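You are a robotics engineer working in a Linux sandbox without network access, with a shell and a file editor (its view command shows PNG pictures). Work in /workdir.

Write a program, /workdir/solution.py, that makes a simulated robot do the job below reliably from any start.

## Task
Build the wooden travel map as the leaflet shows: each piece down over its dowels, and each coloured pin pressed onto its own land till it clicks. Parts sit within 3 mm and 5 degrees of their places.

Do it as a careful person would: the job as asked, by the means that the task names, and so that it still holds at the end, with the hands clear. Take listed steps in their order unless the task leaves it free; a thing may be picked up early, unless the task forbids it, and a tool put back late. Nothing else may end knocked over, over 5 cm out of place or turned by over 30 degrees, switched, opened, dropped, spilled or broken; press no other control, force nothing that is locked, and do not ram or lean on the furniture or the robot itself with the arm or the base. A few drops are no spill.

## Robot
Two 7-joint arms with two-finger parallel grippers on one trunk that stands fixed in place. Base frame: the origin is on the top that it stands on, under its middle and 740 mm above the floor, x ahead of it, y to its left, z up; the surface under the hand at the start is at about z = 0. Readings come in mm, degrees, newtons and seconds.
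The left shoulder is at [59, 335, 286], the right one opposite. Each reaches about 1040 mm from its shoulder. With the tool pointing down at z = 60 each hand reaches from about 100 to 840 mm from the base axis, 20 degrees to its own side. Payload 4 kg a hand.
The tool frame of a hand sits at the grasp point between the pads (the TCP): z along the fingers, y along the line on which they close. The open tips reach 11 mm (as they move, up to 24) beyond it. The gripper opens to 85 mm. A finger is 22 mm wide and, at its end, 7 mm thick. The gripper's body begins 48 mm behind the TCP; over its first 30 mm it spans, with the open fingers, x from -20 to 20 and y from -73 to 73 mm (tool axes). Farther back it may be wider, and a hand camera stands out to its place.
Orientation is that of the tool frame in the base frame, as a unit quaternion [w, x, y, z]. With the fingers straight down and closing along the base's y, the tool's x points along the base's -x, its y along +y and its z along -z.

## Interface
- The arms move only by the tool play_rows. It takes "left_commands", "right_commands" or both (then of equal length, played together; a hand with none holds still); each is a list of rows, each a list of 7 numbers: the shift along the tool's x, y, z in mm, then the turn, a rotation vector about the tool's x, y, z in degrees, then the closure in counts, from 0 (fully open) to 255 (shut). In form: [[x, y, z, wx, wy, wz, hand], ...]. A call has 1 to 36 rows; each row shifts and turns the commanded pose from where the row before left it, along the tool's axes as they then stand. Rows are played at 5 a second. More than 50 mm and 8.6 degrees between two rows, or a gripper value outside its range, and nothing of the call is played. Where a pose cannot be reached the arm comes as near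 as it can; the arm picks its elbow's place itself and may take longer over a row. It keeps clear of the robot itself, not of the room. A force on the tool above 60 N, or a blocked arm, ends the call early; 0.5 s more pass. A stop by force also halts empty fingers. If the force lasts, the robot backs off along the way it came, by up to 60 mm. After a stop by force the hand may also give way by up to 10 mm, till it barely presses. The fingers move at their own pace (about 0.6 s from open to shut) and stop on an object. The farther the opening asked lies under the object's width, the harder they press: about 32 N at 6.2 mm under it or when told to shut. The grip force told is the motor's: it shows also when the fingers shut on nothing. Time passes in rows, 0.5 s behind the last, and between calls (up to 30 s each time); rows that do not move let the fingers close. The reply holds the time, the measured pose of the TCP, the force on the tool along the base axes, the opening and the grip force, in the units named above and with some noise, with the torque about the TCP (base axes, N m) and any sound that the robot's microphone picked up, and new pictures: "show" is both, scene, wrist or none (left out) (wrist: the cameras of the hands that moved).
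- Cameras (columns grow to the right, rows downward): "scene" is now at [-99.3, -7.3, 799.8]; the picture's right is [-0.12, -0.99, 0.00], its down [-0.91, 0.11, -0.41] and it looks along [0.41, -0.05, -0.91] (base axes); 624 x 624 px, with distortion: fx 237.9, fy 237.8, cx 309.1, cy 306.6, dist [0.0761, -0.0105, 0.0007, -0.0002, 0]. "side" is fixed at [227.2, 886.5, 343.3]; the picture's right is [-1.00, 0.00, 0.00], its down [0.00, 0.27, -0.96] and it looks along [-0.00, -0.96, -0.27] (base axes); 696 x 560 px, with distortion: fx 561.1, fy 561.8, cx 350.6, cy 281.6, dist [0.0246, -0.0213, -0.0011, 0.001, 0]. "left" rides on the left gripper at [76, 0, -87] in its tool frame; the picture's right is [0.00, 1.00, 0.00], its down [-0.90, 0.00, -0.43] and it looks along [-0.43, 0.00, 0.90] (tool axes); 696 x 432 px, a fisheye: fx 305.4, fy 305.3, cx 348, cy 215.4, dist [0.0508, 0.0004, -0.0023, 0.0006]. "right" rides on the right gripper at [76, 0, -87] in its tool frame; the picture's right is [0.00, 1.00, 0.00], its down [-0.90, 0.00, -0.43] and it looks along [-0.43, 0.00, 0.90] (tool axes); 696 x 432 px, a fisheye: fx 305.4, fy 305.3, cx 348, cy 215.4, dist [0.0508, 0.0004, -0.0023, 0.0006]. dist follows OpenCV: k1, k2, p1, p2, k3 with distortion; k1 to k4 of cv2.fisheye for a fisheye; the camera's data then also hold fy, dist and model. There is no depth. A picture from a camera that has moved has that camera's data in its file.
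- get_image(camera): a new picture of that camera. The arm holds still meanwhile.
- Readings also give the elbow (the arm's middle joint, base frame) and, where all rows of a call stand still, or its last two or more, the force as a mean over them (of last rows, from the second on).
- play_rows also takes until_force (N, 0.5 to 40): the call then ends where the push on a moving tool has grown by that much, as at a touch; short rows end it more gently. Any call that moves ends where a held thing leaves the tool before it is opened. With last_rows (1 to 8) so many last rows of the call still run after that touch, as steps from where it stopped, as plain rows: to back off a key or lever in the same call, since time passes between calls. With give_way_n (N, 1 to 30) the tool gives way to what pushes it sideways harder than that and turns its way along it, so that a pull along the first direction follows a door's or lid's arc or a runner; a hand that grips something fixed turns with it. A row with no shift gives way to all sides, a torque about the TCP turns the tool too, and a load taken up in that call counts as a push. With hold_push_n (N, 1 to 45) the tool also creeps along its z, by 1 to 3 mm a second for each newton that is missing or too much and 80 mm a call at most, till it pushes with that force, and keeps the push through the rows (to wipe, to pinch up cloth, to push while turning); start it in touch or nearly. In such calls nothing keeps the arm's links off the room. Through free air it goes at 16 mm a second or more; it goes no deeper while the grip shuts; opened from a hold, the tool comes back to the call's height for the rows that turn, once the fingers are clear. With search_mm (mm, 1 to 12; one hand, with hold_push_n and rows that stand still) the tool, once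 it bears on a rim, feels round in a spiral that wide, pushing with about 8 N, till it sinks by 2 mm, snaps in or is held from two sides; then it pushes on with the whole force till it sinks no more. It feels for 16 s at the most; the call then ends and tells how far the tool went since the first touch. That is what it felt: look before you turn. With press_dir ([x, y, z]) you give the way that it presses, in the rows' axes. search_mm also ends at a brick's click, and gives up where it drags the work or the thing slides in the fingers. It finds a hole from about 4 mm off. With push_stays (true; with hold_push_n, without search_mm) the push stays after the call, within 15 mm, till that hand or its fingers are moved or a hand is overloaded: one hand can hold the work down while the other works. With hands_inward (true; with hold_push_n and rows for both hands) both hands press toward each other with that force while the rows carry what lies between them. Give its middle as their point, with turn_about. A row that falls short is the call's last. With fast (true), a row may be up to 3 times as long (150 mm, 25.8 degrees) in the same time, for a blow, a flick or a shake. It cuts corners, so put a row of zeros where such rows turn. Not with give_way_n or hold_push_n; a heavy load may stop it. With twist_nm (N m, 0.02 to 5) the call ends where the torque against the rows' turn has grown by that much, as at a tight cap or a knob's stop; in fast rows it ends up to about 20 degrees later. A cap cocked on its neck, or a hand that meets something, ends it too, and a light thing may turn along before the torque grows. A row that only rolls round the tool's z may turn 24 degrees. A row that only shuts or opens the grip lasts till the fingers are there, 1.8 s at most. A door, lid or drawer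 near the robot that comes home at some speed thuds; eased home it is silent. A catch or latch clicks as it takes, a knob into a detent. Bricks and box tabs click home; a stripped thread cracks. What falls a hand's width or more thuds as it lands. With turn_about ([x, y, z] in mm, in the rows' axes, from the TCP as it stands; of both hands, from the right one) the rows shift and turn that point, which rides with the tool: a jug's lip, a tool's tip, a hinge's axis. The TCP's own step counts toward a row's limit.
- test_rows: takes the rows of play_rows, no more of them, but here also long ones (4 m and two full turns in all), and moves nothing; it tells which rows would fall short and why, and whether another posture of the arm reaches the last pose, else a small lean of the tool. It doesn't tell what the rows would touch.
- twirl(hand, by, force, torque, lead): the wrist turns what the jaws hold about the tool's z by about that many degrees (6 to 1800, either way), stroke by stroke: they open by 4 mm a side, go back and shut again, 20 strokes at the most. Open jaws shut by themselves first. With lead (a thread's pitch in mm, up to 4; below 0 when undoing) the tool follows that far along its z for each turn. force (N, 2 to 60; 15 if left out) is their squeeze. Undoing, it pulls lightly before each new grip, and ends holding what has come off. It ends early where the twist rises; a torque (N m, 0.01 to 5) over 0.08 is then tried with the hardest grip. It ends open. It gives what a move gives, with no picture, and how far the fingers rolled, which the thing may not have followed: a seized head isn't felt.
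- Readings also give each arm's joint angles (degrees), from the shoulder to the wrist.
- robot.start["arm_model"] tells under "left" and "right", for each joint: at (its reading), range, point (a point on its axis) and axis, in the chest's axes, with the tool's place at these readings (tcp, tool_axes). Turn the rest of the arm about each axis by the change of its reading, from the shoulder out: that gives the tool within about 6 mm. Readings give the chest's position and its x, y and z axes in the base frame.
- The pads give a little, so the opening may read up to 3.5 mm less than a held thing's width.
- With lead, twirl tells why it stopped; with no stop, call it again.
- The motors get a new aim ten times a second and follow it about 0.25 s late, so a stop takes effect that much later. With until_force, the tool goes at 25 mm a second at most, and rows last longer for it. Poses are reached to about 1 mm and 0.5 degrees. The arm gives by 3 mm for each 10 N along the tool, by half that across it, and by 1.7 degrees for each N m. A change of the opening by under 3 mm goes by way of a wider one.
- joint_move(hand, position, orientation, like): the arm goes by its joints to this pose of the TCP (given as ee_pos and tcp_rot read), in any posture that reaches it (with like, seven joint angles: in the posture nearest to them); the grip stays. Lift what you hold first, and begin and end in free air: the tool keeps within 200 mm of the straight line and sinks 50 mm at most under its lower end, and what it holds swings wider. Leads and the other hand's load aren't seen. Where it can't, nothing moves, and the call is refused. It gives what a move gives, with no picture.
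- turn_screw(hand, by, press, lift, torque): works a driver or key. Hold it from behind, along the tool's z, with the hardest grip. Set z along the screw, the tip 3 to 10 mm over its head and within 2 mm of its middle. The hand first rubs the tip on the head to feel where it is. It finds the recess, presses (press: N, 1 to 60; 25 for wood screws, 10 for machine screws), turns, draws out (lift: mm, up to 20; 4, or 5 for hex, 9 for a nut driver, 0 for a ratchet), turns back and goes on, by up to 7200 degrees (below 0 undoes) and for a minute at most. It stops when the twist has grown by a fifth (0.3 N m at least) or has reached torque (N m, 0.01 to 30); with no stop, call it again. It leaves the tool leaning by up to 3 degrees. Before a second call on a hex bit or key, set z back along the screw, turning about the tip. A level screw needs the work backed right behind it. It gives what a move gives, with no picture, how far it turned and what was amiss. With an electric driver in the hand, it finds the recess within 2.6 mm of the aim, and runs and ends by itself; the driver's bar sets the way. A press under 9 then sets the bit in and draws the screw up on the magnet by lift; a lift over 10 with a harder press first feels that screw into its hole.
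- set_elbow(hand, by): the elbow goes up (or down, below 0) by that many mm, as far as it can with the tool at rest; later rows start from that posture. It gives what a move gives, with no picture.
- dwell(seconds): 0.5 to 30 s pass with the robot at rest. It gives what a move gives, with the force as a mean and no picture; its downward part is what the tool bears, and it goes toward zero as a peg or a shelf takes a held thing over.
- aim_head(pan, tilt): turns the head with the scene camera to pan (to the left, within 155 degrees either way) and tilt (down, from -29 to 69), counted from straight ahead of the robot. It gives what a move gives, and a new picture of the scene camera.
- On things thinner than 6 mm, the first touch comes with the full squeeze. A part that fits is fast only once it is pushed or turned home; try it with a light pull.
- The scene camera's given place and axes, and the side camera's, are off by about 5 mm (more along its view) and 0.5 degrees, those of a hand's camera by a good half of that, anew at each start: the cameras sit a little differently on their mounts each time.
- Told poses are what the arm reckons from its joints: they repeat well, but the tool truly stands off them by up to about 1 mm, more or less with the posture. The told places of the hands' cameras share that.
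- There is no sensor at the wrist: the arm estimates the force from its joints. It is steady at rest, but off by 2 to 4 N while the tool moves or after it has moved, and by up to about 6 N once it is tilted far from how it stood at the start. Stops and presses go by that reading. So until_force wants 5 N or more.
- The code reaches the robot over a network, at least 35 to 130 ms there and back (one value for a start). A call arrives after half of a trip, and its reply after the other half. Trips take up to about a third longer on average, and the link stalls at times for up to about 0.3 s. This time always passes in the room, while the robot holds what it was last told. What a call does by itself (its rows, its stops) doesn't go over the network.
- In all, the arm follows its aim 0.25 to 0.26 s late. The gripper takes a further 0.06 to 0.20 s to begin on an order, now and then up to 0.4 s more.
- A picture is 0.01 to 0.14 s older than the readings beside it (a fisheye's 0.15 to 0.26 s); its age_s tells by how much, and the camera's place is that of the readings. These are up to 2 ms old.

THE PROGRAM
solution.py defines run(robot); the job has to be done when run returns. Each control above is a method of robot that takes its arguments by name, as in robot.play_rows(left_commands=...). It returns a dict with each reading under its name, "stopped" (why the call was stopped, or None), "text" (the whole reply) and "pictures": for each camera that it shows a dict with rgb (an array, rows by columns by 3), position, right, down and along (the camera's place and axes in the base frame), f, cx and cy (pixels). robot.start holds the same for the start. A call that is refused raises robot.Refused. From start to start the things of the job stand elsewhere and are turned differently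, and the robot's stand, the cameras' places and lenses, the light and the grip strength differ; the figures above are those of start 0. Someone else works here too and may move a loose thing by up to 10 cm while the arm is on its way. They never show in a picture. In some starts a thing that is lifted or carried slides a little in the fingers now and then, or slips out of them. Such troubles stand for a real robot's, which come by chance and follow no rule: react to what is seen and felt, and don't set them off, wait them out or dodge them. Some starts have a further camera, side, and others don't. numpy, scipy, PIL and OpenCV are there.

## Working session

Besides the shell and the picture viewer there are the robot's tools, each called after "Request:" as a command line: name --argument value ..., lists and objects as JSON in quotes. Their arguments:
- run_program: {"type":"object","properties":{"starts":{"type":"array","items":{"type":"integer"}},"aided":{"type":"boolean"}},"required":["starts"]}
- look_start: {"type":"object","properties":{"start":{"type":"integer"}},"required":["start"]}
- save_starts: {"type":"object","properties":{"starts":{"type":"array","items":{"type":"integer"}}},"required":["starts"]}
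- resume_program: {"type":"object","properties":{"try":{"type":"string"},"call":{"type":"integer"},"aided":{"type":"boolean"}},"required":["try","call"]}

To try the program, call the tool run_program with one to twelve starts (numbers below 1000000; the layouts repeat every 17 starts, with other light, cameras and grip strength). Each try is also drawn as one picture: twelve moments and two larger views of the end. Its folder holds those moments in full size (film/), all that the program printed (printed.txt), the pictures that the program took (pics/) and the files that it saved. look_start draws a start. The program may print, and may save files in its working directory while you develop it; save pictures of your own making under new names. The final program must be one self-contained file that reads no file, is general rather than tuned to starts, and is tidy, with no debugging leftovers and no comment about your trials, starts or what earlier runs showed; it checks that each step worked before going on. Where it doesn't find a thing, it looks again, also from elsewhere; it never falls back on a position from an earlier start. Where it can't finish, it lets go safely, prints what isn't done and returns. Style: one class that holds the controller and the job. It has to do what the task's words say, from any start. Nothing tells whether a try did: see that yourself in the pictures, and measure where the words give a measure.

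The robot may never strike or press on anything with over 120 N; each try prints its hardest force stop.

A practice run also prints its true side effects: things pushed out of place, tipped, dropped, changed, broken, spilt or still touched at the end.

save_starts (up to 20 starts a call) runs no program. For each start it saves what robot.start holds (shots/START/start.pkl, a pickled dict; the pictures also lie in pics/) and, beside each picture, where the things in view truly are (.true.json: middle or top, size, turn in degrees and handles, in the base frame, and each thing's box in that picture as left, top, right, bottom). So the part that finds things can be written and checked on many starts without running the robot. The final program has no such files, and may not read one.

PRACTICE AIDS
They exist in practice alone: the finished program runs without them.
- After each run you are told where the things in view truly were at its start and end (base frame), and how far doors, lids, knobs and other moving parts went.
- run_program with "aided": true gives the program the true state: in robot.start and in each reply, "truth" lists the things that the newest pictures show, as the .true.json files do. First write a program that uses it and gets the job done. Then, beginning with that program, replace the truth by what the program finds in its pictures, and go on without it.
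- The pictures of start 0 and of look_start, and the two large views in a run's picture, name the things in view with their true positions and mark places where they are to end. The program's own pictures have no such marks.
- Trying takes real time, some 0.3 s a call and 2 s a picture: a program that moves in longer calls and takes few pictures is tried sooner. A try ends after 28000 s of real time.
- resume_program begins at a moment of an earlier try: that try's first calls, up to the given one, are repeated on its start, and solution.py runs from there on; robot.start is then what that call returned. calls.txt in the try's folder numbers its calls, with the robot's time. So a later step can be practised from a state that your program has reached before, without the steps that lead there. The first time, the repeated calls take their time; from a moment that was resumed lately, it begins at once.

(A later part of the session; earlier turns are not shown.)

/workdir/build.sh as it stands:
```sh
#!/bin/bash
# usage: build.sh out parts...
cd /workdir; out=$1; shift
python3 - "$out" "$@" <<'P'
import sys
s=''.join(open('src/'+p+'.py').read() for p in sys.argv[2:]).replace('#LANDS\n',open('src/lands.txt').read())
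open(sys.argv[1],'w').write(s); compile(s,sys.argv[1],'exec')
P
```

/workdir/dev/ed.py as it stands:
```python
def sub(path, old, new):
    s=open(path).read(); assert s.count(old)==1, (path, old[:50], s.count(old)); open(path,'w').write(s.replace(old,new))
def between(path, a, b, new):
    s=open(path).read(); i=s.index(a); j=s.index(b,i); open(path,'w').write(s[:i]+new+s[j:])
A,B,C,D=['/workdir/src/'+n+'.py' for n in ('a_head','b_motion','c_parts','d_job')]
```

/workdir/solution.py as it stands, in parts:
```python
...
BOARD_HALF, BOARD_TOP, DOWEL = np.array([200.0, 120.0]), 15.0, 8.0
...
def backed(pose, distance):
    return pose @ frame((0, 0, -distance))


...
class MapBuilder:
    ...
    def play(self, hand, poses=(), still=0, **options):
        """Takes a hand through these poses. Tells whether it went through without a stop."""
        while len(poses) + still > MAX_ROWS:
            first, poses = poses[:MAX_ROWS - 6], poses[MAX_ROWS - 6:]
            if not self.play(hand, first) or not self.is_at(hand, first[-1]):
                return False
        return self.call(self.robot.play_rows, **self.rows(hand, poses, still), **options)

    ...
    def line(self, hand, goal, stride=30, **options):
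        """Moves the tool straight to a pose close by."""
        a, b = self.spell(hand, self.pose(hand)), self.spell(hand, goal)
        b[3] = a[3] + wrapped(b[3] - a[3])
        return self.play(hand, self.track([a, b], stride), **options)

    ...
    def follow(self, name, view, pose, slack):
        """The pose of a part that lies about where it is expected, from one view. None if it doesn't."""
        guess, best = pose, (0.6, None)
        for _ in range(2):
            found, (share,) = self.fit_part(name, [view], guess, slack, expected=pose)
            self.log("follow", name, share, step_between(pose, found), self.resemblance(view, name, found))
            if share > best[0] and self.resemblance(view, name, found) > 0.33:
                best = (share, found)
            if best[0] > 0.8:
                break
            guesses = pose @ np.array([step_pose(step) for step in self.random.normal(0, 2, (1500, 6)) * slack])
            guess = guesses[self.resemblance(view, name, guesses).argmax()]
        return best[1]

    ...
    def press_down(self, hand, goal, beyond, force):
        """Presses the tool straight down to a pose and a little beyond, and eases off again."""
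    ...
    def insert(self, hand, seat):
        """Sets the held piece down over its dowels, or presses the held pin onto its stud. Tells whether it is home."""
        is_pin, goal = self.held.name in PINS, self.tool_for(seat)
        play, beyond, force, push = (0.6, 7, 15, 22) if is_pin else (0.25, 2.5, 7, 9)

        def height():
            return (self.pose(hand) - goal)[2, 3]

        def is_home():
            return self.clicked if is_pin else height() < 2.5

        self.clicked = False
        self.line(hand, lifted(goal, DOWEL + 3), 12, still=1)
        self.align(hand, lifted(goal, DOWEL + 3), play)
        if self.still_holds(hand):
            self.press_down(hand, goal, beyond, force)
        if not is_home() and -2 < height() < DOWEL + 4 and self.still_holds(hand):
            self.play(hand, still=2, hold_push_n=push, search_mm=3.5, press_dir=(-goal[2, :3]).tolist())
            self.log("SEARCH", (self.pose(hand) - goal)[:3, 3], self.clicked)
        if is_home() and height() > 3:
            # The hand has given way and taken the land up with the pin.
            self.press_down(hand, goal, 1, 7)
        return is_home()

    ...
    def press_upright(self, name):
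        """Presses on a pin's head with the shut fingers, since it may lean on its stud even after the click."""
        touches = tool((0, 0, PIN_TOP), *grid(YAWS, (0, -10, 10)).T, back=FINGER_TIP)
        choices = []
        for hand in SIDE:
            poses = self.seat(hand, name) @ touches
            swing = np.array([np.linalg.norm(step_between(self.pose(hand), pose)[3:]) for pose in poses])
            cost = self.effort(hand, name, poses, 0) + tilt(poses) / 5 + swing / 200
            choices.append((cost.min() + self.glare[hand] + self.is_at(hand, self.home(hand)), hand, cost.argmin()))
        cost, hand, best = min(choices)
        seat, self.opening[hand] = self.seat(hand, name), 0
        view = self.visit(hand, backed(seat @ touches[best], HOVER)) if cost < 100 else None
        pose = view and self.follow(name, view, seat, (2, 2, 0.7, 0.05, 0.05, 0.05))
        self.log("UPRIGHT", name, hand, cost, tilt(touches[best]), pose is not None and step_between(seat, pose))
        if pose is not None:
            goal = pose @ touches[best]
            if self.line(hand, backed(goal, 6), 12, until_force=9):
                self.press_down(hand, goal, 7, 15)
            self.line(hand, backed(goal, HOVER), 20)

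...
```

```bash
cd /workdir; awk '$1>=385 && $1<=505' runs/024_start201/log.txt | cut -c1-170; echo; awk '$1>=215 && $1<=240' runs/024_start204/log.txt | cut -c1-170
```

```text
  387 follow South America 0.97 [-0.38  0.3  -1.25  0.43 -0.18  0.8 ] 0.79
  387 board 223 223 [375.8  151.24  15.89]
  387 seat South America [0.   0.   0.29] [ -0.37  -0.45 -44.11  -0.51   0.21  -0.93]
  388 align [-0.16 -0.1   0.22 -0.13 -0.01 -0.05]
  391 lower 3.82 True False [-0.2 -0.9  1. ] [0.3 0.4]
  408 SEARCH [ 0.08 -4.61  2.52] False
  412 follow South America 0.86 [ 0.07  0.39 -0.5  -0.81 -0.65 -1.09] 0.76
  412 board 200 200 [376.62 146.14  15.68]
  412 seat South America [0.   0.   0.16] [  3.63   0.75 -43.4    0.58   0.76   1.35]
  416 align [ 0.01  0.63 -0.14  0.    0.06  0.09]
  419 lower 2.16 True False [ 0.6 -1.2 -0.5] [0.4 0.3]
  422 follow South America 0.97 [-0.12  0.12  0.16  0.   -0.08  0.92] 0.96
  422 RESULT South America True 422.3
  422 plan Australia left 0.44 True 34.0 [ 184.57 -191.16   35.8    32.4     0.      0.  ] [315.99  -9.14  50.01 119.92   0.07   0.05]
  434 follow Australia 0.99 [-0.2   0.61 -0.06  0.   -0.    0.66] 0.96
  438 align [ 0.39 -0.41  0.37 -0.08 -0.14  0.04]
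  439 grip Australia 12.8 [ 0.39 -0.41  0.37 -0.08 -0.14  0.04]
  446 follow Australia 0.78 [ 0.39  0.77 -1.33  4.12  0.75  0.67] 0.67
  446 follow Australia 0.78 [ 0.25  0.72 -0.88  2.96  2.34  0.78] 0.65
  446 board 52 52 [376.92 145.41  14.97]
  446 seat Australia [0.   0.   0.16] [  0.84  -3.15 -42.91  -4.35  -0.88  -1.03]
  451 align [ 0.12  0.68 -0.49  0.1   0.05  0.31]
  453 lower 2.77 True False [0.4 0.2 2.3] [-0.4  0.1]
  471 SEARCH [-4.91 -0.47  1.17] False
  474 follow Australia 0.99 [-1.19 -5.15  0.36  0.06 -0.29 -0.3 ] 0.84
  474 RESULT Australia False 474.4
  493   try Australia 0 [0.93 0.84 0.94] [311.81  -8.64  15.86] 1.0
  493 locate Australia 0.9 [311.81  -8.64  15.86]
  493 plan compass rose right 0.35 True 34.0 [ 390.77 -113.52   37.21  -49.47   10.      0.  ] [317.41 288.74  51.88 -69.92   9.93  -0.06]
  497 follow compass rose 1.0 [-0.42  0.37  0.23 -0.   -0.   -0.08] 0.94
  500 align [ 0.24 -0.63  0.91  0.38 -0.15 -0.15]
  502 grip compass rose 12.8 [ 0.18 -0.55  0.9   0.38 -0.15 -0.15]

  219 follow Europe 0.44 [-1.42  1.26 -0.15 -3.39  2.03 -1.33] 0.67
  219 follow Europe 0.94 [-0.24  1.92 -1.24  0.37 -5.47 -0.71] 0.78
  219 board 517 526 [422.87 -14.33  15.36]
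  219 seat Europe [-0.   -0.    0.08] [ -2.65  -1.13 -42.97  -0.29   5.41   0.49]
  224 align [-0.54 -0.8  -0.91  0.15  0.01 -0.02]
  227 lower 2.6 True False [-0.5  0.8  1. ] [-0.4 -0.1]
  235 SEARCH [-0.85  2.37  2.  ] False
  238 follow Europe 0.87 [-1.02 -1.17  0.64  0.09 -0.19  0.31] 0.95
  238 RESULT Europe True 238.2
  238 plan Asia left 0.04 True 34.0 [472.   324.9   36.42 113.2    0.     0.  ] [ 468.68 -126.45   50.2   120.47    0.02   -0.01]
```

```bash
cd /workdir/dev; python3 - <<'E'
from ed import *
sub(D,'''            self.play(hand, still=2, hold_push_n=push, search_mm=3.5, press_dir=(-goal[2, :3]).tolist())
''','''            # A piece that is halfway down has found its dowels: feeling far round would only drag the board.
            search = 3.5 if is_pin or height() > DOWEL / 2 else 1
            self.play(hand, still=2, hold_push_n=push, search_mm=search, press_dir=(-goal[2, :3]).tolist())
''')
sub(D,'''            if self.line(hand, backed(goal, 6), 12, until_force=9):
                self.press_down(hand, goal, 7, 15)
''','''            for _ in range(2):
                if self.line(hand, backed(goal, 5), 12, until_force=9):
                    self.press_down(hand, goal, 7, 15)
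''')
E
cd ..; ./final.sh; ./build.sh solution.py a_head b_motion c_parts d_job t_dev; python3 -c "print([(s,s%17) for s in range(207,240)])"
```

```text
unused function run
unused function __init__
1393 lines
[(207, 3), (208, 4), (209, 5), (210, 6), (211, 7), (212, 8), (213, 9), (214, 10), (215, 11), (216, 12), (217, 13), (218, 14), (219, 15), (220, 16), (221, 0), (222, 1), (223, 2), (224, 3), (225, 4), (226, 5), (227, 6), (228, 7), (229, 8), (230, 9), (231, 10), (232, 11), (233, 12), (234, 13), (235, 14), (236, 15), (237, 16), (238, 0), (239, 1)]
```

View /workdir/runs/024_start201/film.png

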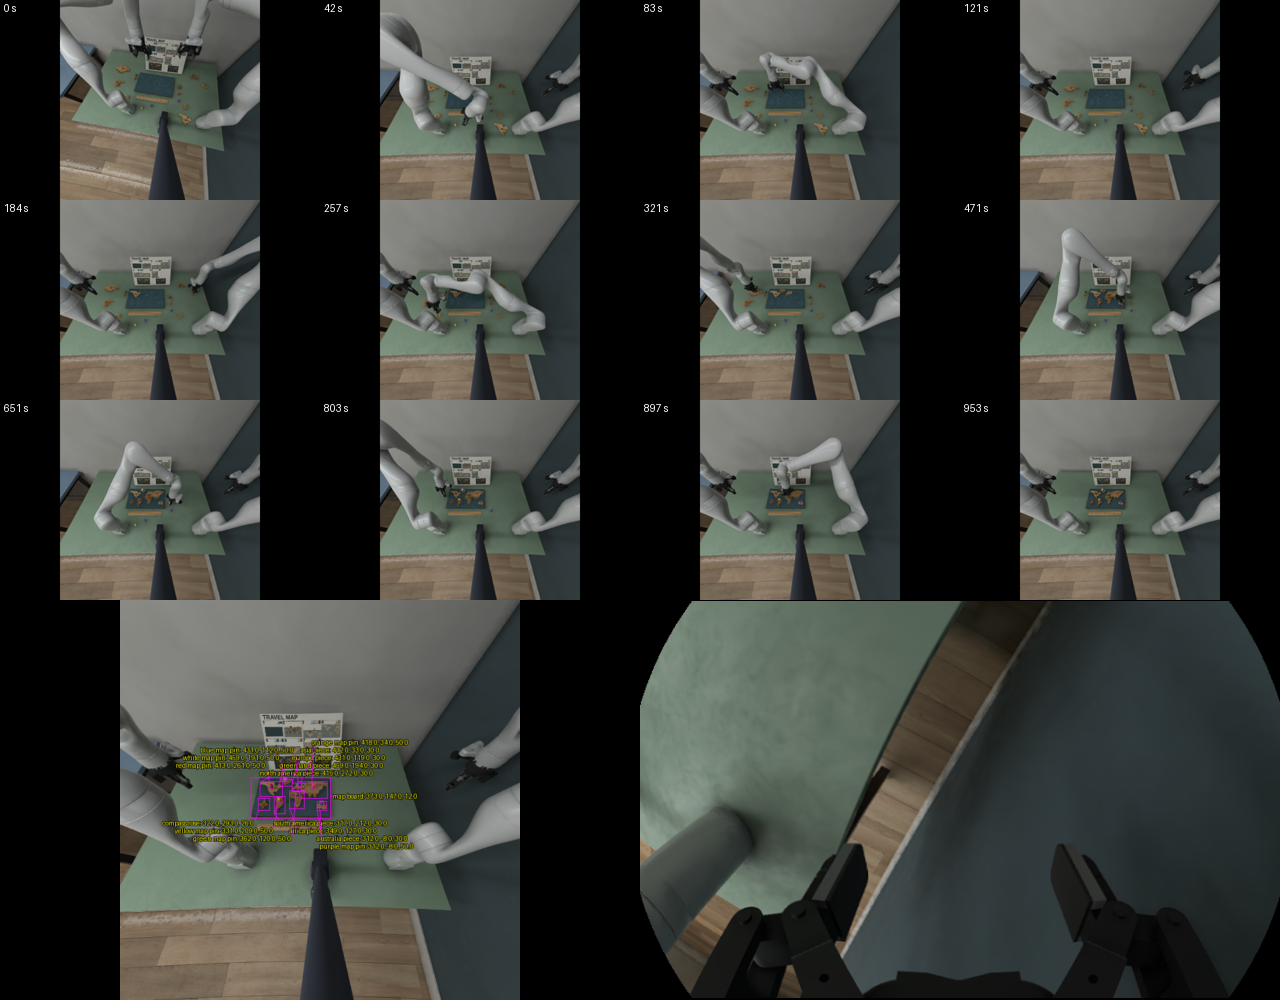

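```bash
cd /workdir; ls runs/024_start203/pics | head -8; python3 - <<'E'
import cv2, glob, numpy as np
best=[]
for f in sorted(glob.glob('runs/024_start203/pics/*left.png')+glob.glob('runs/024_start203/pics/*right.png')):
    im=cv2.imread(f).astype(int); w=((im.max(-1)-im.min(-1)<18)&(im.min(-1)>130)).mean(); best.append((w,f))
best.sort(reverse=True); print(best[:4])
cv2.imwrite('tmp/m.png',np.vstack([cv2.resize(cv2.imread(f),None,fx=1.6,fy=1.6,interpolation=cv2.INTER_CUBIC) for _,f in best[:2]]))
E
ls tmp | head -40
```

```text
000_left.json
000_left.png
000_right.json
000_right.png
000_scene.json
000_scene.png
000_side.json
000_side.png
[(np.float64(0.14314934546615582), 'runs/024_start203/pics/033_left.png'), (np.float64(0.12935358131119626), 'runs/024_start203/pics/038_left.png'), (np.float64(0.12551883780332057), 'runs/024_start203/pics/007_left.png'), (np.float64(0.12393571732652192), 'runs/024_start203/pics/305_left.png')]
c_fill.py
drop.json
e.txt
edge_cases.py
f.py
final.py
g1.txt
g2.txt
m.png
n
sol_before.py
sol_v3.py
solution_tdev_backup.py
w.png
```

View /workdir/tmp/m.png

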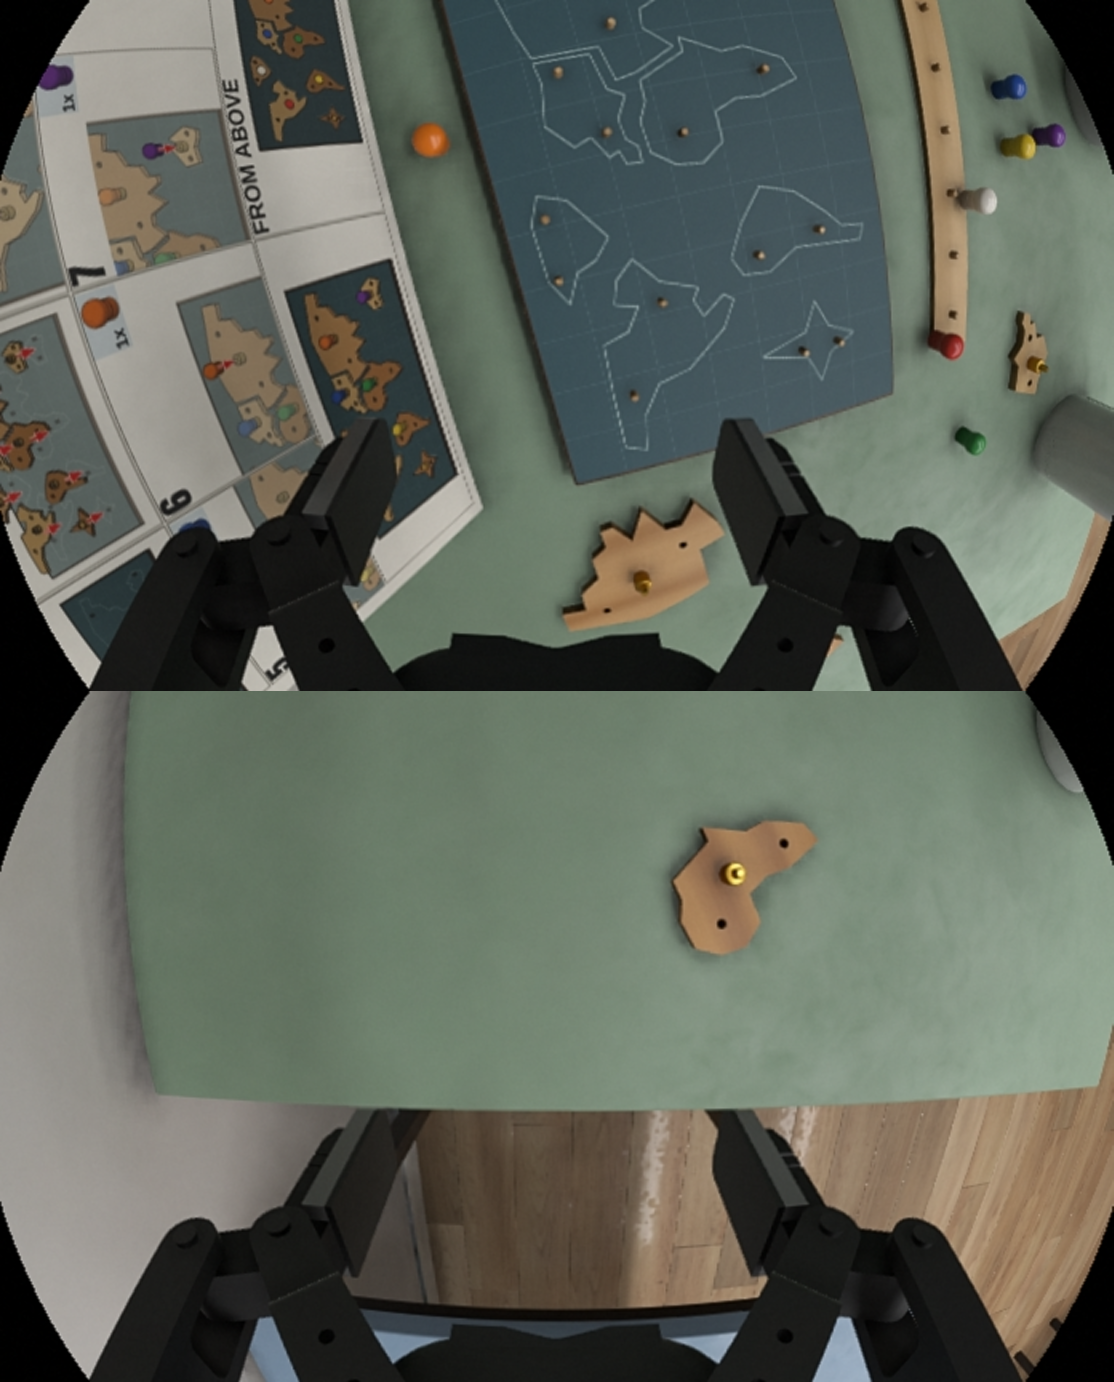

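```bash
cd /workdir; ./final.sh; cp tmp/final.py solution.py; grep -n -i -E "log\(|print\(|open\(|pickle|truth|trial|start [0-9]" solution.py | grep -v "np.log"; tail -32 solution.py
```

```text
unused function run
unused function __init__
1393 lines
423:        def misses(trial):
424:            return [((project(view, carried(trial, points)) - pixels) * across).sum(1)[found] + swell
1389:        print("Not done: " + ", ".join(missing) if missing else "The map is built.")
        for hand in SIDE:
            if not any(self.calibrate(hand) for _ in range(2)):
                return False
            self.survey(hand, 0)
        self.leaflet[:2, 3] += (self.board["left"] - rough)[:2, 3]
        self.fit_leaflet()
        self.take_stock(PARTS)
        return True

    def next_part(self):
        """The first part in the leaflet's order that is still to be done and can be."""
        ready = (name for name, left in self.attempts.items() if left and PINS.get(name) in (None, *self.done))
        return next((name for name in ready if name not in self.done), None)

    def build(self):
        if self.prepare():
            while name := self.next_part():
                self.attempts[name] -= 1
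                if not self.assemble(name):
                    self.inspect()
                if not self.next_part():
                    for pin in [pin for pin in PINS if pin in self.done]:
                        self.press_upright(pin)
                    self.inspect()
        for hand in SIDE:
            self.park(hand)
        missing = [name for name in self.attempts if name not in self.done]
        print("Not done: " + ", ".join(missing) if missing else "The map is built.")


def run(robot):
    MapBuilder(robot).build()
```

Request:
run_program --starts '[205,207,208,209,210,211,212,213,214,215,216,217]'

```text
start 205: the simulator could not run this start; take another

start 207: the simulator could not run this start; take another

start 208: the program ran to its end; ended at 822 s after 376 calls; force stops 0; side effects: none; picture: runs/025_start208/film.png
truly, at the start (base frame, mm): map board middle [405.0, 100.0, 12.0], turned -92.0 degrees; north america piece middle [348.0, -218.0, 15.0], turned -178.0 degrees; south america piece middle [189.0, -351.0, 15.0], turned -52.0 degrees; greenland piece middle [502.0, -178.0, 15.0], turned 124.0 degrees; europe piece middle [279.0, 362.0, 15.0], turned -162.0 degrees; africa piece middle [265.0, 478.0, 15.0], turned 46.0 degrees; asia piece middle [440.0, 472.0, 15.0], turned -72.0 degrees; australia piece middle [547.0, -339.0, 15.0], turned 128.0 degrees; compass rose middle [226.0, -202.0, 11.0], turned -153.0 degrees; red map pin middle [140.0, 126.0, 14.0], turned 11.0 degrees; yellow map pin middle [114.0, -29.0, 14.0], turned -22.0 degrees; white map pin middle [138.0, 45.0, 14.0], turned 12.0 degrees; blue map pin middle [214.0, -110.0, 14.0], turned 19.0 degrees; green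 map pin middle [123.0, 87.0, 14.0], turned -24.0 degrees; orange map pin middle [62.0, -112.0, 14.0], turned 124.0 degrees; purple map pin middle [129.0, -97.0, 14.0], turned 118.0 degrees
truly, at the end (base frame, mm): map board middle [405.0, 99.0, 12.0], turned -92.0 degrees; north america piece middle [449.0, 222.0, 30.0], turned -92.0 degrees; south america piece middle [351.0, 166.0, 30.0], turned -92.0 degrees; greenland piece middle [490.0, 143.0, 30.0], turned -91.0 degrees; europe piece middle [462.0, 70.0, 30.0], turned -92.0 degrees; africa piece middle [380.0, 78.0, 30.0], turned -92.0 degrees; asia piece middle [441.0, -15.0, 30.0], turned -92.0 degrees; australia piece middle [338.0, -53.0, 30.0], turned -92.0 degrees; compass rose middle [358.0, 246.0, 26.0], turned -93.0 degrees; red map pin middle [447.0, 211.0, 50.0], turned 10.0 degrees; yellow map pin middle [365.0, 162.0, 50.0], turned -18.0 degrees; white map pin middle [490.0, 140.0, 50.0], turned 11.0 degrees; blue map pin middle [463.0, 63.0, 50.0], turned 17.0 degrees; green map pin middle [393.0, 72.0, 50.0], turned -26.0 degrees; orange map pin middle [447.0, -14.0, 50.0], turned 124.0 degrees; purple map pin middle [338.0, -53.0, 50.0], turned 118.0 degrees
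The map is built.

start 209: the simulator could not run this start; take another

start 210: the simulator could not run this start; take another

start 211: the simulator could not run this start; take another

start 212: the simulator could not run this start; take another

start 213: the program ran to its end; ended at 1182 s after 517 calls; force stops 0; side effects: none; picture: runs/025_start213/film.png
truly, at the start (base frame, mm): map board middle [417.0, -123.0, 12.0], turned -89.0 degrees; north america piece middle [159.0, -448.0, 15.0], turned -72.0 degrees; south america piece middle [471.0, -382.0, 15.0], turned -90.0 degrees; greenland piece middle [312.0, -487.0, 15.0], turned 82.0 degrees; europe piece middle [486.0, 240.0, 15.0], turned 75.0 degrees; africa piece middle [366.0, 197.0, 15.0], turned -170.0 degrees; asia piece middle [625.0, 276.0, 15.0], turned -16.0 degrees; australia piece middle [476.0, -483.0, 15.0], turned 117.0 degrees; compass rose middle [565.0, -425.0, 11.0], turned 180.0 degrees; red map pin middle [155.0, -308.0, 14.0], turned -134.0 degrees; yellow map pin middle [166.0, -4.0, 14.0], turned 107.0 degrees; white map pin middle [203.0, -285.0, 14.0], turned 157.0 degrees; blue map pin middle [570.0, -177.0, 14.0], turned -87.0 degrees; green map pin middle [196.0, 228.0, 14.0], turned 64.0 degrees; orange map pin middle [569.0, -28.0, 14.0], turned 46.0 degrees; purple map pin middle [245.0, 21.0, 20.0], turned -65.0 degrees
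truly, at the end (base frame, mm): map board middle [417.0, -122.0, 12.0], turned -89.0 degrees; north america piece middle [455.0, 3.0, 30.0], turned -89.0 degrees; south america piece middle [361.0, -58.0, 30.0], turned -89.0 degrees; greenland piece middle [500.0, -74.0, 30.0], turned -91.0 degrees; europe piece middle [476.0, -149.0, 30.0], turned -89.0 degrees; africa piece middle [394.0, -144.0, 30.0], turned -89.0 degrees; asia piece middle [459.0, -236.0, 30.0], turned -89.0 degrees; australia piece middle [360.0, -278.0, 30.0], turned -89.0 degrees; compass rose middle [363.0, 22.0, 26.0], turned -89.0 degrees; red map pin middle [454.0, -8.0, 50.0], turned -133.0 degrees; yellow map pin middle [375.0, -61.0, 50.0], turned 110.0 degrees; white map pin middle [500.0, -76.0, 50.0], turned 158.0 degrees; blue map pin middle [477.0, -156.0, 50.0], turned -88.0 degrees; green map pin middle [408.0, -150.0, 50.0], turned 65.0 degrees; orange map pin middle [464.0, -235.0, 50.0], turned 36.0 degrees; purple map pin middle [360.0, -278.0, 50.0], turned -64.0 degrees
The map is built.

start 214: the simulator could not run this start; take another

start 215: the program ran to its end; ended at 790 s after 356 calls; force stops 0; side effects: none; picture: runs/025_start215/film.png
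truly, at the start (base frame, mm): map board middle [451.0, 131.0, 12.0], turned 87.0 degrees; north america piece middle [112.0, -178.0, 15.0], turned 26.0 degrees; south america piece middle [403.0, -174.0, 15.0], turned 102.0 degrees; greenland piece middle [561.0, -312.0, 15.0], turned 59.0 degrees; europe piece middle [132.0, 46.0, 15.0], turned 65.0 degrees; africa piece middle [281.0, 559.0, 15.0], turned 152.0 degrees; asia piece middle [513.0, 441.0, 15.0], turned 175.0 degrees; australia piece middle [341.0, -399.0, 15.0], turned -163.0 degrees; compass rose middle [627.0, -221.0, 11.0], turned -86.0 degrees; red map pin middle [305.0, 461.0, 14.0], turned -61.0 degrees; yellow map pin middle [231.0, 81.0, 14.0], turned -160.0 degrees; white map pin middle [205.0, 228.0, 14.0], turned 128.0 degrees; blue map pin middle [288.0, 71.0, 20.0], turned 69.0 degrees; green map pin middle [267.0, -33.0, 20.0], turned -54.0 degrees; orange map pin middle [278.0, 386.0, 14.0], turned -57.0 degrees; purple map pin middle [445.0, -106.0, 14.0], turned 122.0 degrees
truly, at the end (base frame, mm): map board middle [451.0, 131.0, 12.0], turned 87.0 degrees; north america piece middle [406.0, 7.0, 30.0], turned 87.0 degrees; south america piece middle [504.0, 64.0, 30.0], turned 87.0 degrees; greenland piece middle [365.0, 88.0, 30.0], turned 86.0 degrees; europe piece middle [396.0, 161.0, 30.0], turned 87.0 degrees; africa piece middle [475.0, 151.0, 30.0], turned 87.0 degrees; asia piece middle [418.0, 246.0, 30.0], turned 87.0 degrees; australia piece middle [520.0, 283.0, 30.0], turned 87.0 degrees; compass rose middle [496.0, -17.0, 26.0], turned 87.0 degrees; red map pin middle [408.0, 18.0, 50.0], turned -65.0 degrees; yellow map pin middle [490.0, 69.0, 50.0],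 turned -158.0 degrees; white map pin middle [365.0, 90.0, 50.0], turned 130.0 degrees; blue map pin middle [395.0, 168.0, 50.0], turned 69.0 degrees; green map pin middle [462.0, 158.0, 50.0], turned -51.0 degrees; orange map pin middle [413.0, 245.0, 50.0], turned -61.0 degrees; purple map pin middle [520.0, 283.0, 50.0], turned 119.0 degrees
The map is built.

start 216: the simulator could not run this start; take another

start 217: the program ran to its end; ended at 856 s after 388 calls; force stops 0; side effects: none; picture: runs/025_start217/film.png
truly, at the start (base frame, mm): map board middle [360.0, 54.0, 12.0], turned -89.0 degrees; north america piece middle [361.0, -331.0, 15.0], turned -82.0 degrees; south america piece middle [618.0, -177.0, 15.0], turned 161.0 degrees; greenland piece middle [262.0, -225.0, 15.0], turned 89.0 degrees; europe piece middle [174.0, 305.0, 15.0], turned -33.0 degrees; africa piece middle [205.0, 537.0, 15.0], turned 71.0 degrees; asia piece middle [396.0, 452.0, 15.0], turned 65.0 degrees; australia piece middle [244.0, -340.0, 15.0], turned -3.0 degrees; compass rose middle [578.0, -370.0, 11.0], turned -73.0 degrees; red map pin middle [183.0, 163.0, 20.0], turned -162.0 degrees; yellow map pin middle [143.0, 58.0, 14.0], turned 161.0 degrees; white map pin middle [129.0, 140.0, 14.0], turned 169.0 degrees; blue map pin middle [142.0, -65.0, 14.0], turned 105.0 degrees; green map pin middle [146.0, 3.0, 14.0], turned 160.0 degrees; orange map pin middle [136.0, -251.0, 14.0], turned -31.0 degrees; purple map pin middle [70.0, 75.0, 14.0], turned -139.0 degrees
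truly, at the end (base frame, mm): map board middle [361.0, 54.0, 12.0], turned -89.0 degrees; north america piece middle [398.0, 180.0, 30.0], turned -90.0 degrees; south america piece middle [304.0, 117.0, 30.0], turned -89.0 degrees; greenland piece middle [444.0, 101.0, 30.0], turned -89.0 degrees; europe piece middle [419.0, 28.0, 30.0], turned -89.0 degrees; africa piece middle [336.0, 32.0, 30.0], turned -89.0 degrees; asia piece middle [402.0, -60.0, 30.0], turned -89.0 degrees; australia piece middle [302.0, -102.0, 30.0], turned -89.0 degrees; compass rose middle [305.0, 198.0, 26.0], turned -90.0 degrees; red map pin middle [396.0, 168.0, 50.0], turned -162.0 degrees; yellow map pin middle [319.0, 114.0, 50.0], turned 162.0 degrees; white map pin middle [444.0, 99.0, 50.0], turned 169.0 degrees; blue map pin middle [419.0, 21.0, 50.0], turned 103.0 degrees; green map pin middle [350.0, 26.0, 50.0], turned 160.0 degrees; orange map pin middle [408.0, -59.0, 50.0], turned -30.0 degrees; purple map pin middle [302.0, -102.0, 50.0], turned -143.0 degrees
The map is built.
```

```bash
cd /workdir; ls -d runs/025*; for d in runs/025*; do echo $d $(ls $d | tr '\n' ' ') $(wc -l < $d/calls.txt 2>/dev/null) $(ls $d/pics 2>/dev/null| wc -l); done; free -m; df -h /workdir /tmp | cat; du -sh runs; dmesg 2>/dev/null | tail -5; cat /sys/fs/cgroup/memory.events /sys/fs/cgroup/memory.peak /sys/fs/cgroup/memory.max 2>/dev/null; ps aux --sort=-rss | head -5 | cut -c1-150
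```

```text
runs/025_start205
runs/025_start207
runs/025_start208
runs/025_start209
runs/025_start210
runs/025_start211
runs/025_start212
runs/025_start213
runs/025_start214
runs/025_start215
runs/025_start216
runs/025_start217
runs/025_start205 pics printed.txt solution.py 66
runs/025_start207 pics printed.txt solution.py 66
runs/025_start208 calls.txt film film.png pics printed.txt solution.py 376 188
runs/025_start209 pics printed.txt solution.py 54
runs/025_start210 pics printed.txt solution.py 64
runs/025_start211 pics printed.txt solution.py 52
runs/025_start212 pics printed.txt solution.py 68
runs/025_start213 calls.txt film film.png pics printed.txt solution.py 517 272
runs/025_start214 pics printed.txt solution.py 56
runs/025_start215 calls.txt film film.png pics printed.txt solution.py 356 178
runs/025_start216 pics printed.txt solution.py 66
runs/025_start217 calls.txt film film.png pics printed.txt solution.py 388 188
               total        used        free      shared  buff/cache   available
Mem:            3984         352        3644          13         214        3632
Swap:              0           0           0
Filesystem      Size  Used Avail Use% Mounted on
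/dev/vda        252G  4.1G   78G   5% /
/dev/vda        252G  4.1G   78G   5% /
2.4G	runs
USER       PID %CPU %MEM    VSZ   RSS TTY      STAT START   TIME COMMAND
root         1  0.3  0.3  66404 13772 ?        S<Ll Dec23   2:29 /process_api --firecracker-init --addr 0.0.0.0:2024 --max-ws-buffer-size 32768 --bloc
agent    30148  0.0  0.1   7112  4208 ?        R    04:47   0:00 ps aux --sort=-rss
agent    30150  0.0  0.0   7696  3412 ?        S    04:47   0:00 cut -c1-150bash: runs/025_start205/calls.txt: No such file or directory
bash: runs/025_start207/calls.txt: No such file or directory
bash: runs/025_start209/calls.txt: No such file or directory
bash: runs/025_start210/calls.txt: No such file or directory
bash: runs/025_start211/calls.txt: No such file or directory
bash: runs/025_start212/calls.txt: No such file or directory
bash: runs/025_start214/calls.txt: No such file or directory
bash: runs/025_start216/calls.txt: No such file or directory
```

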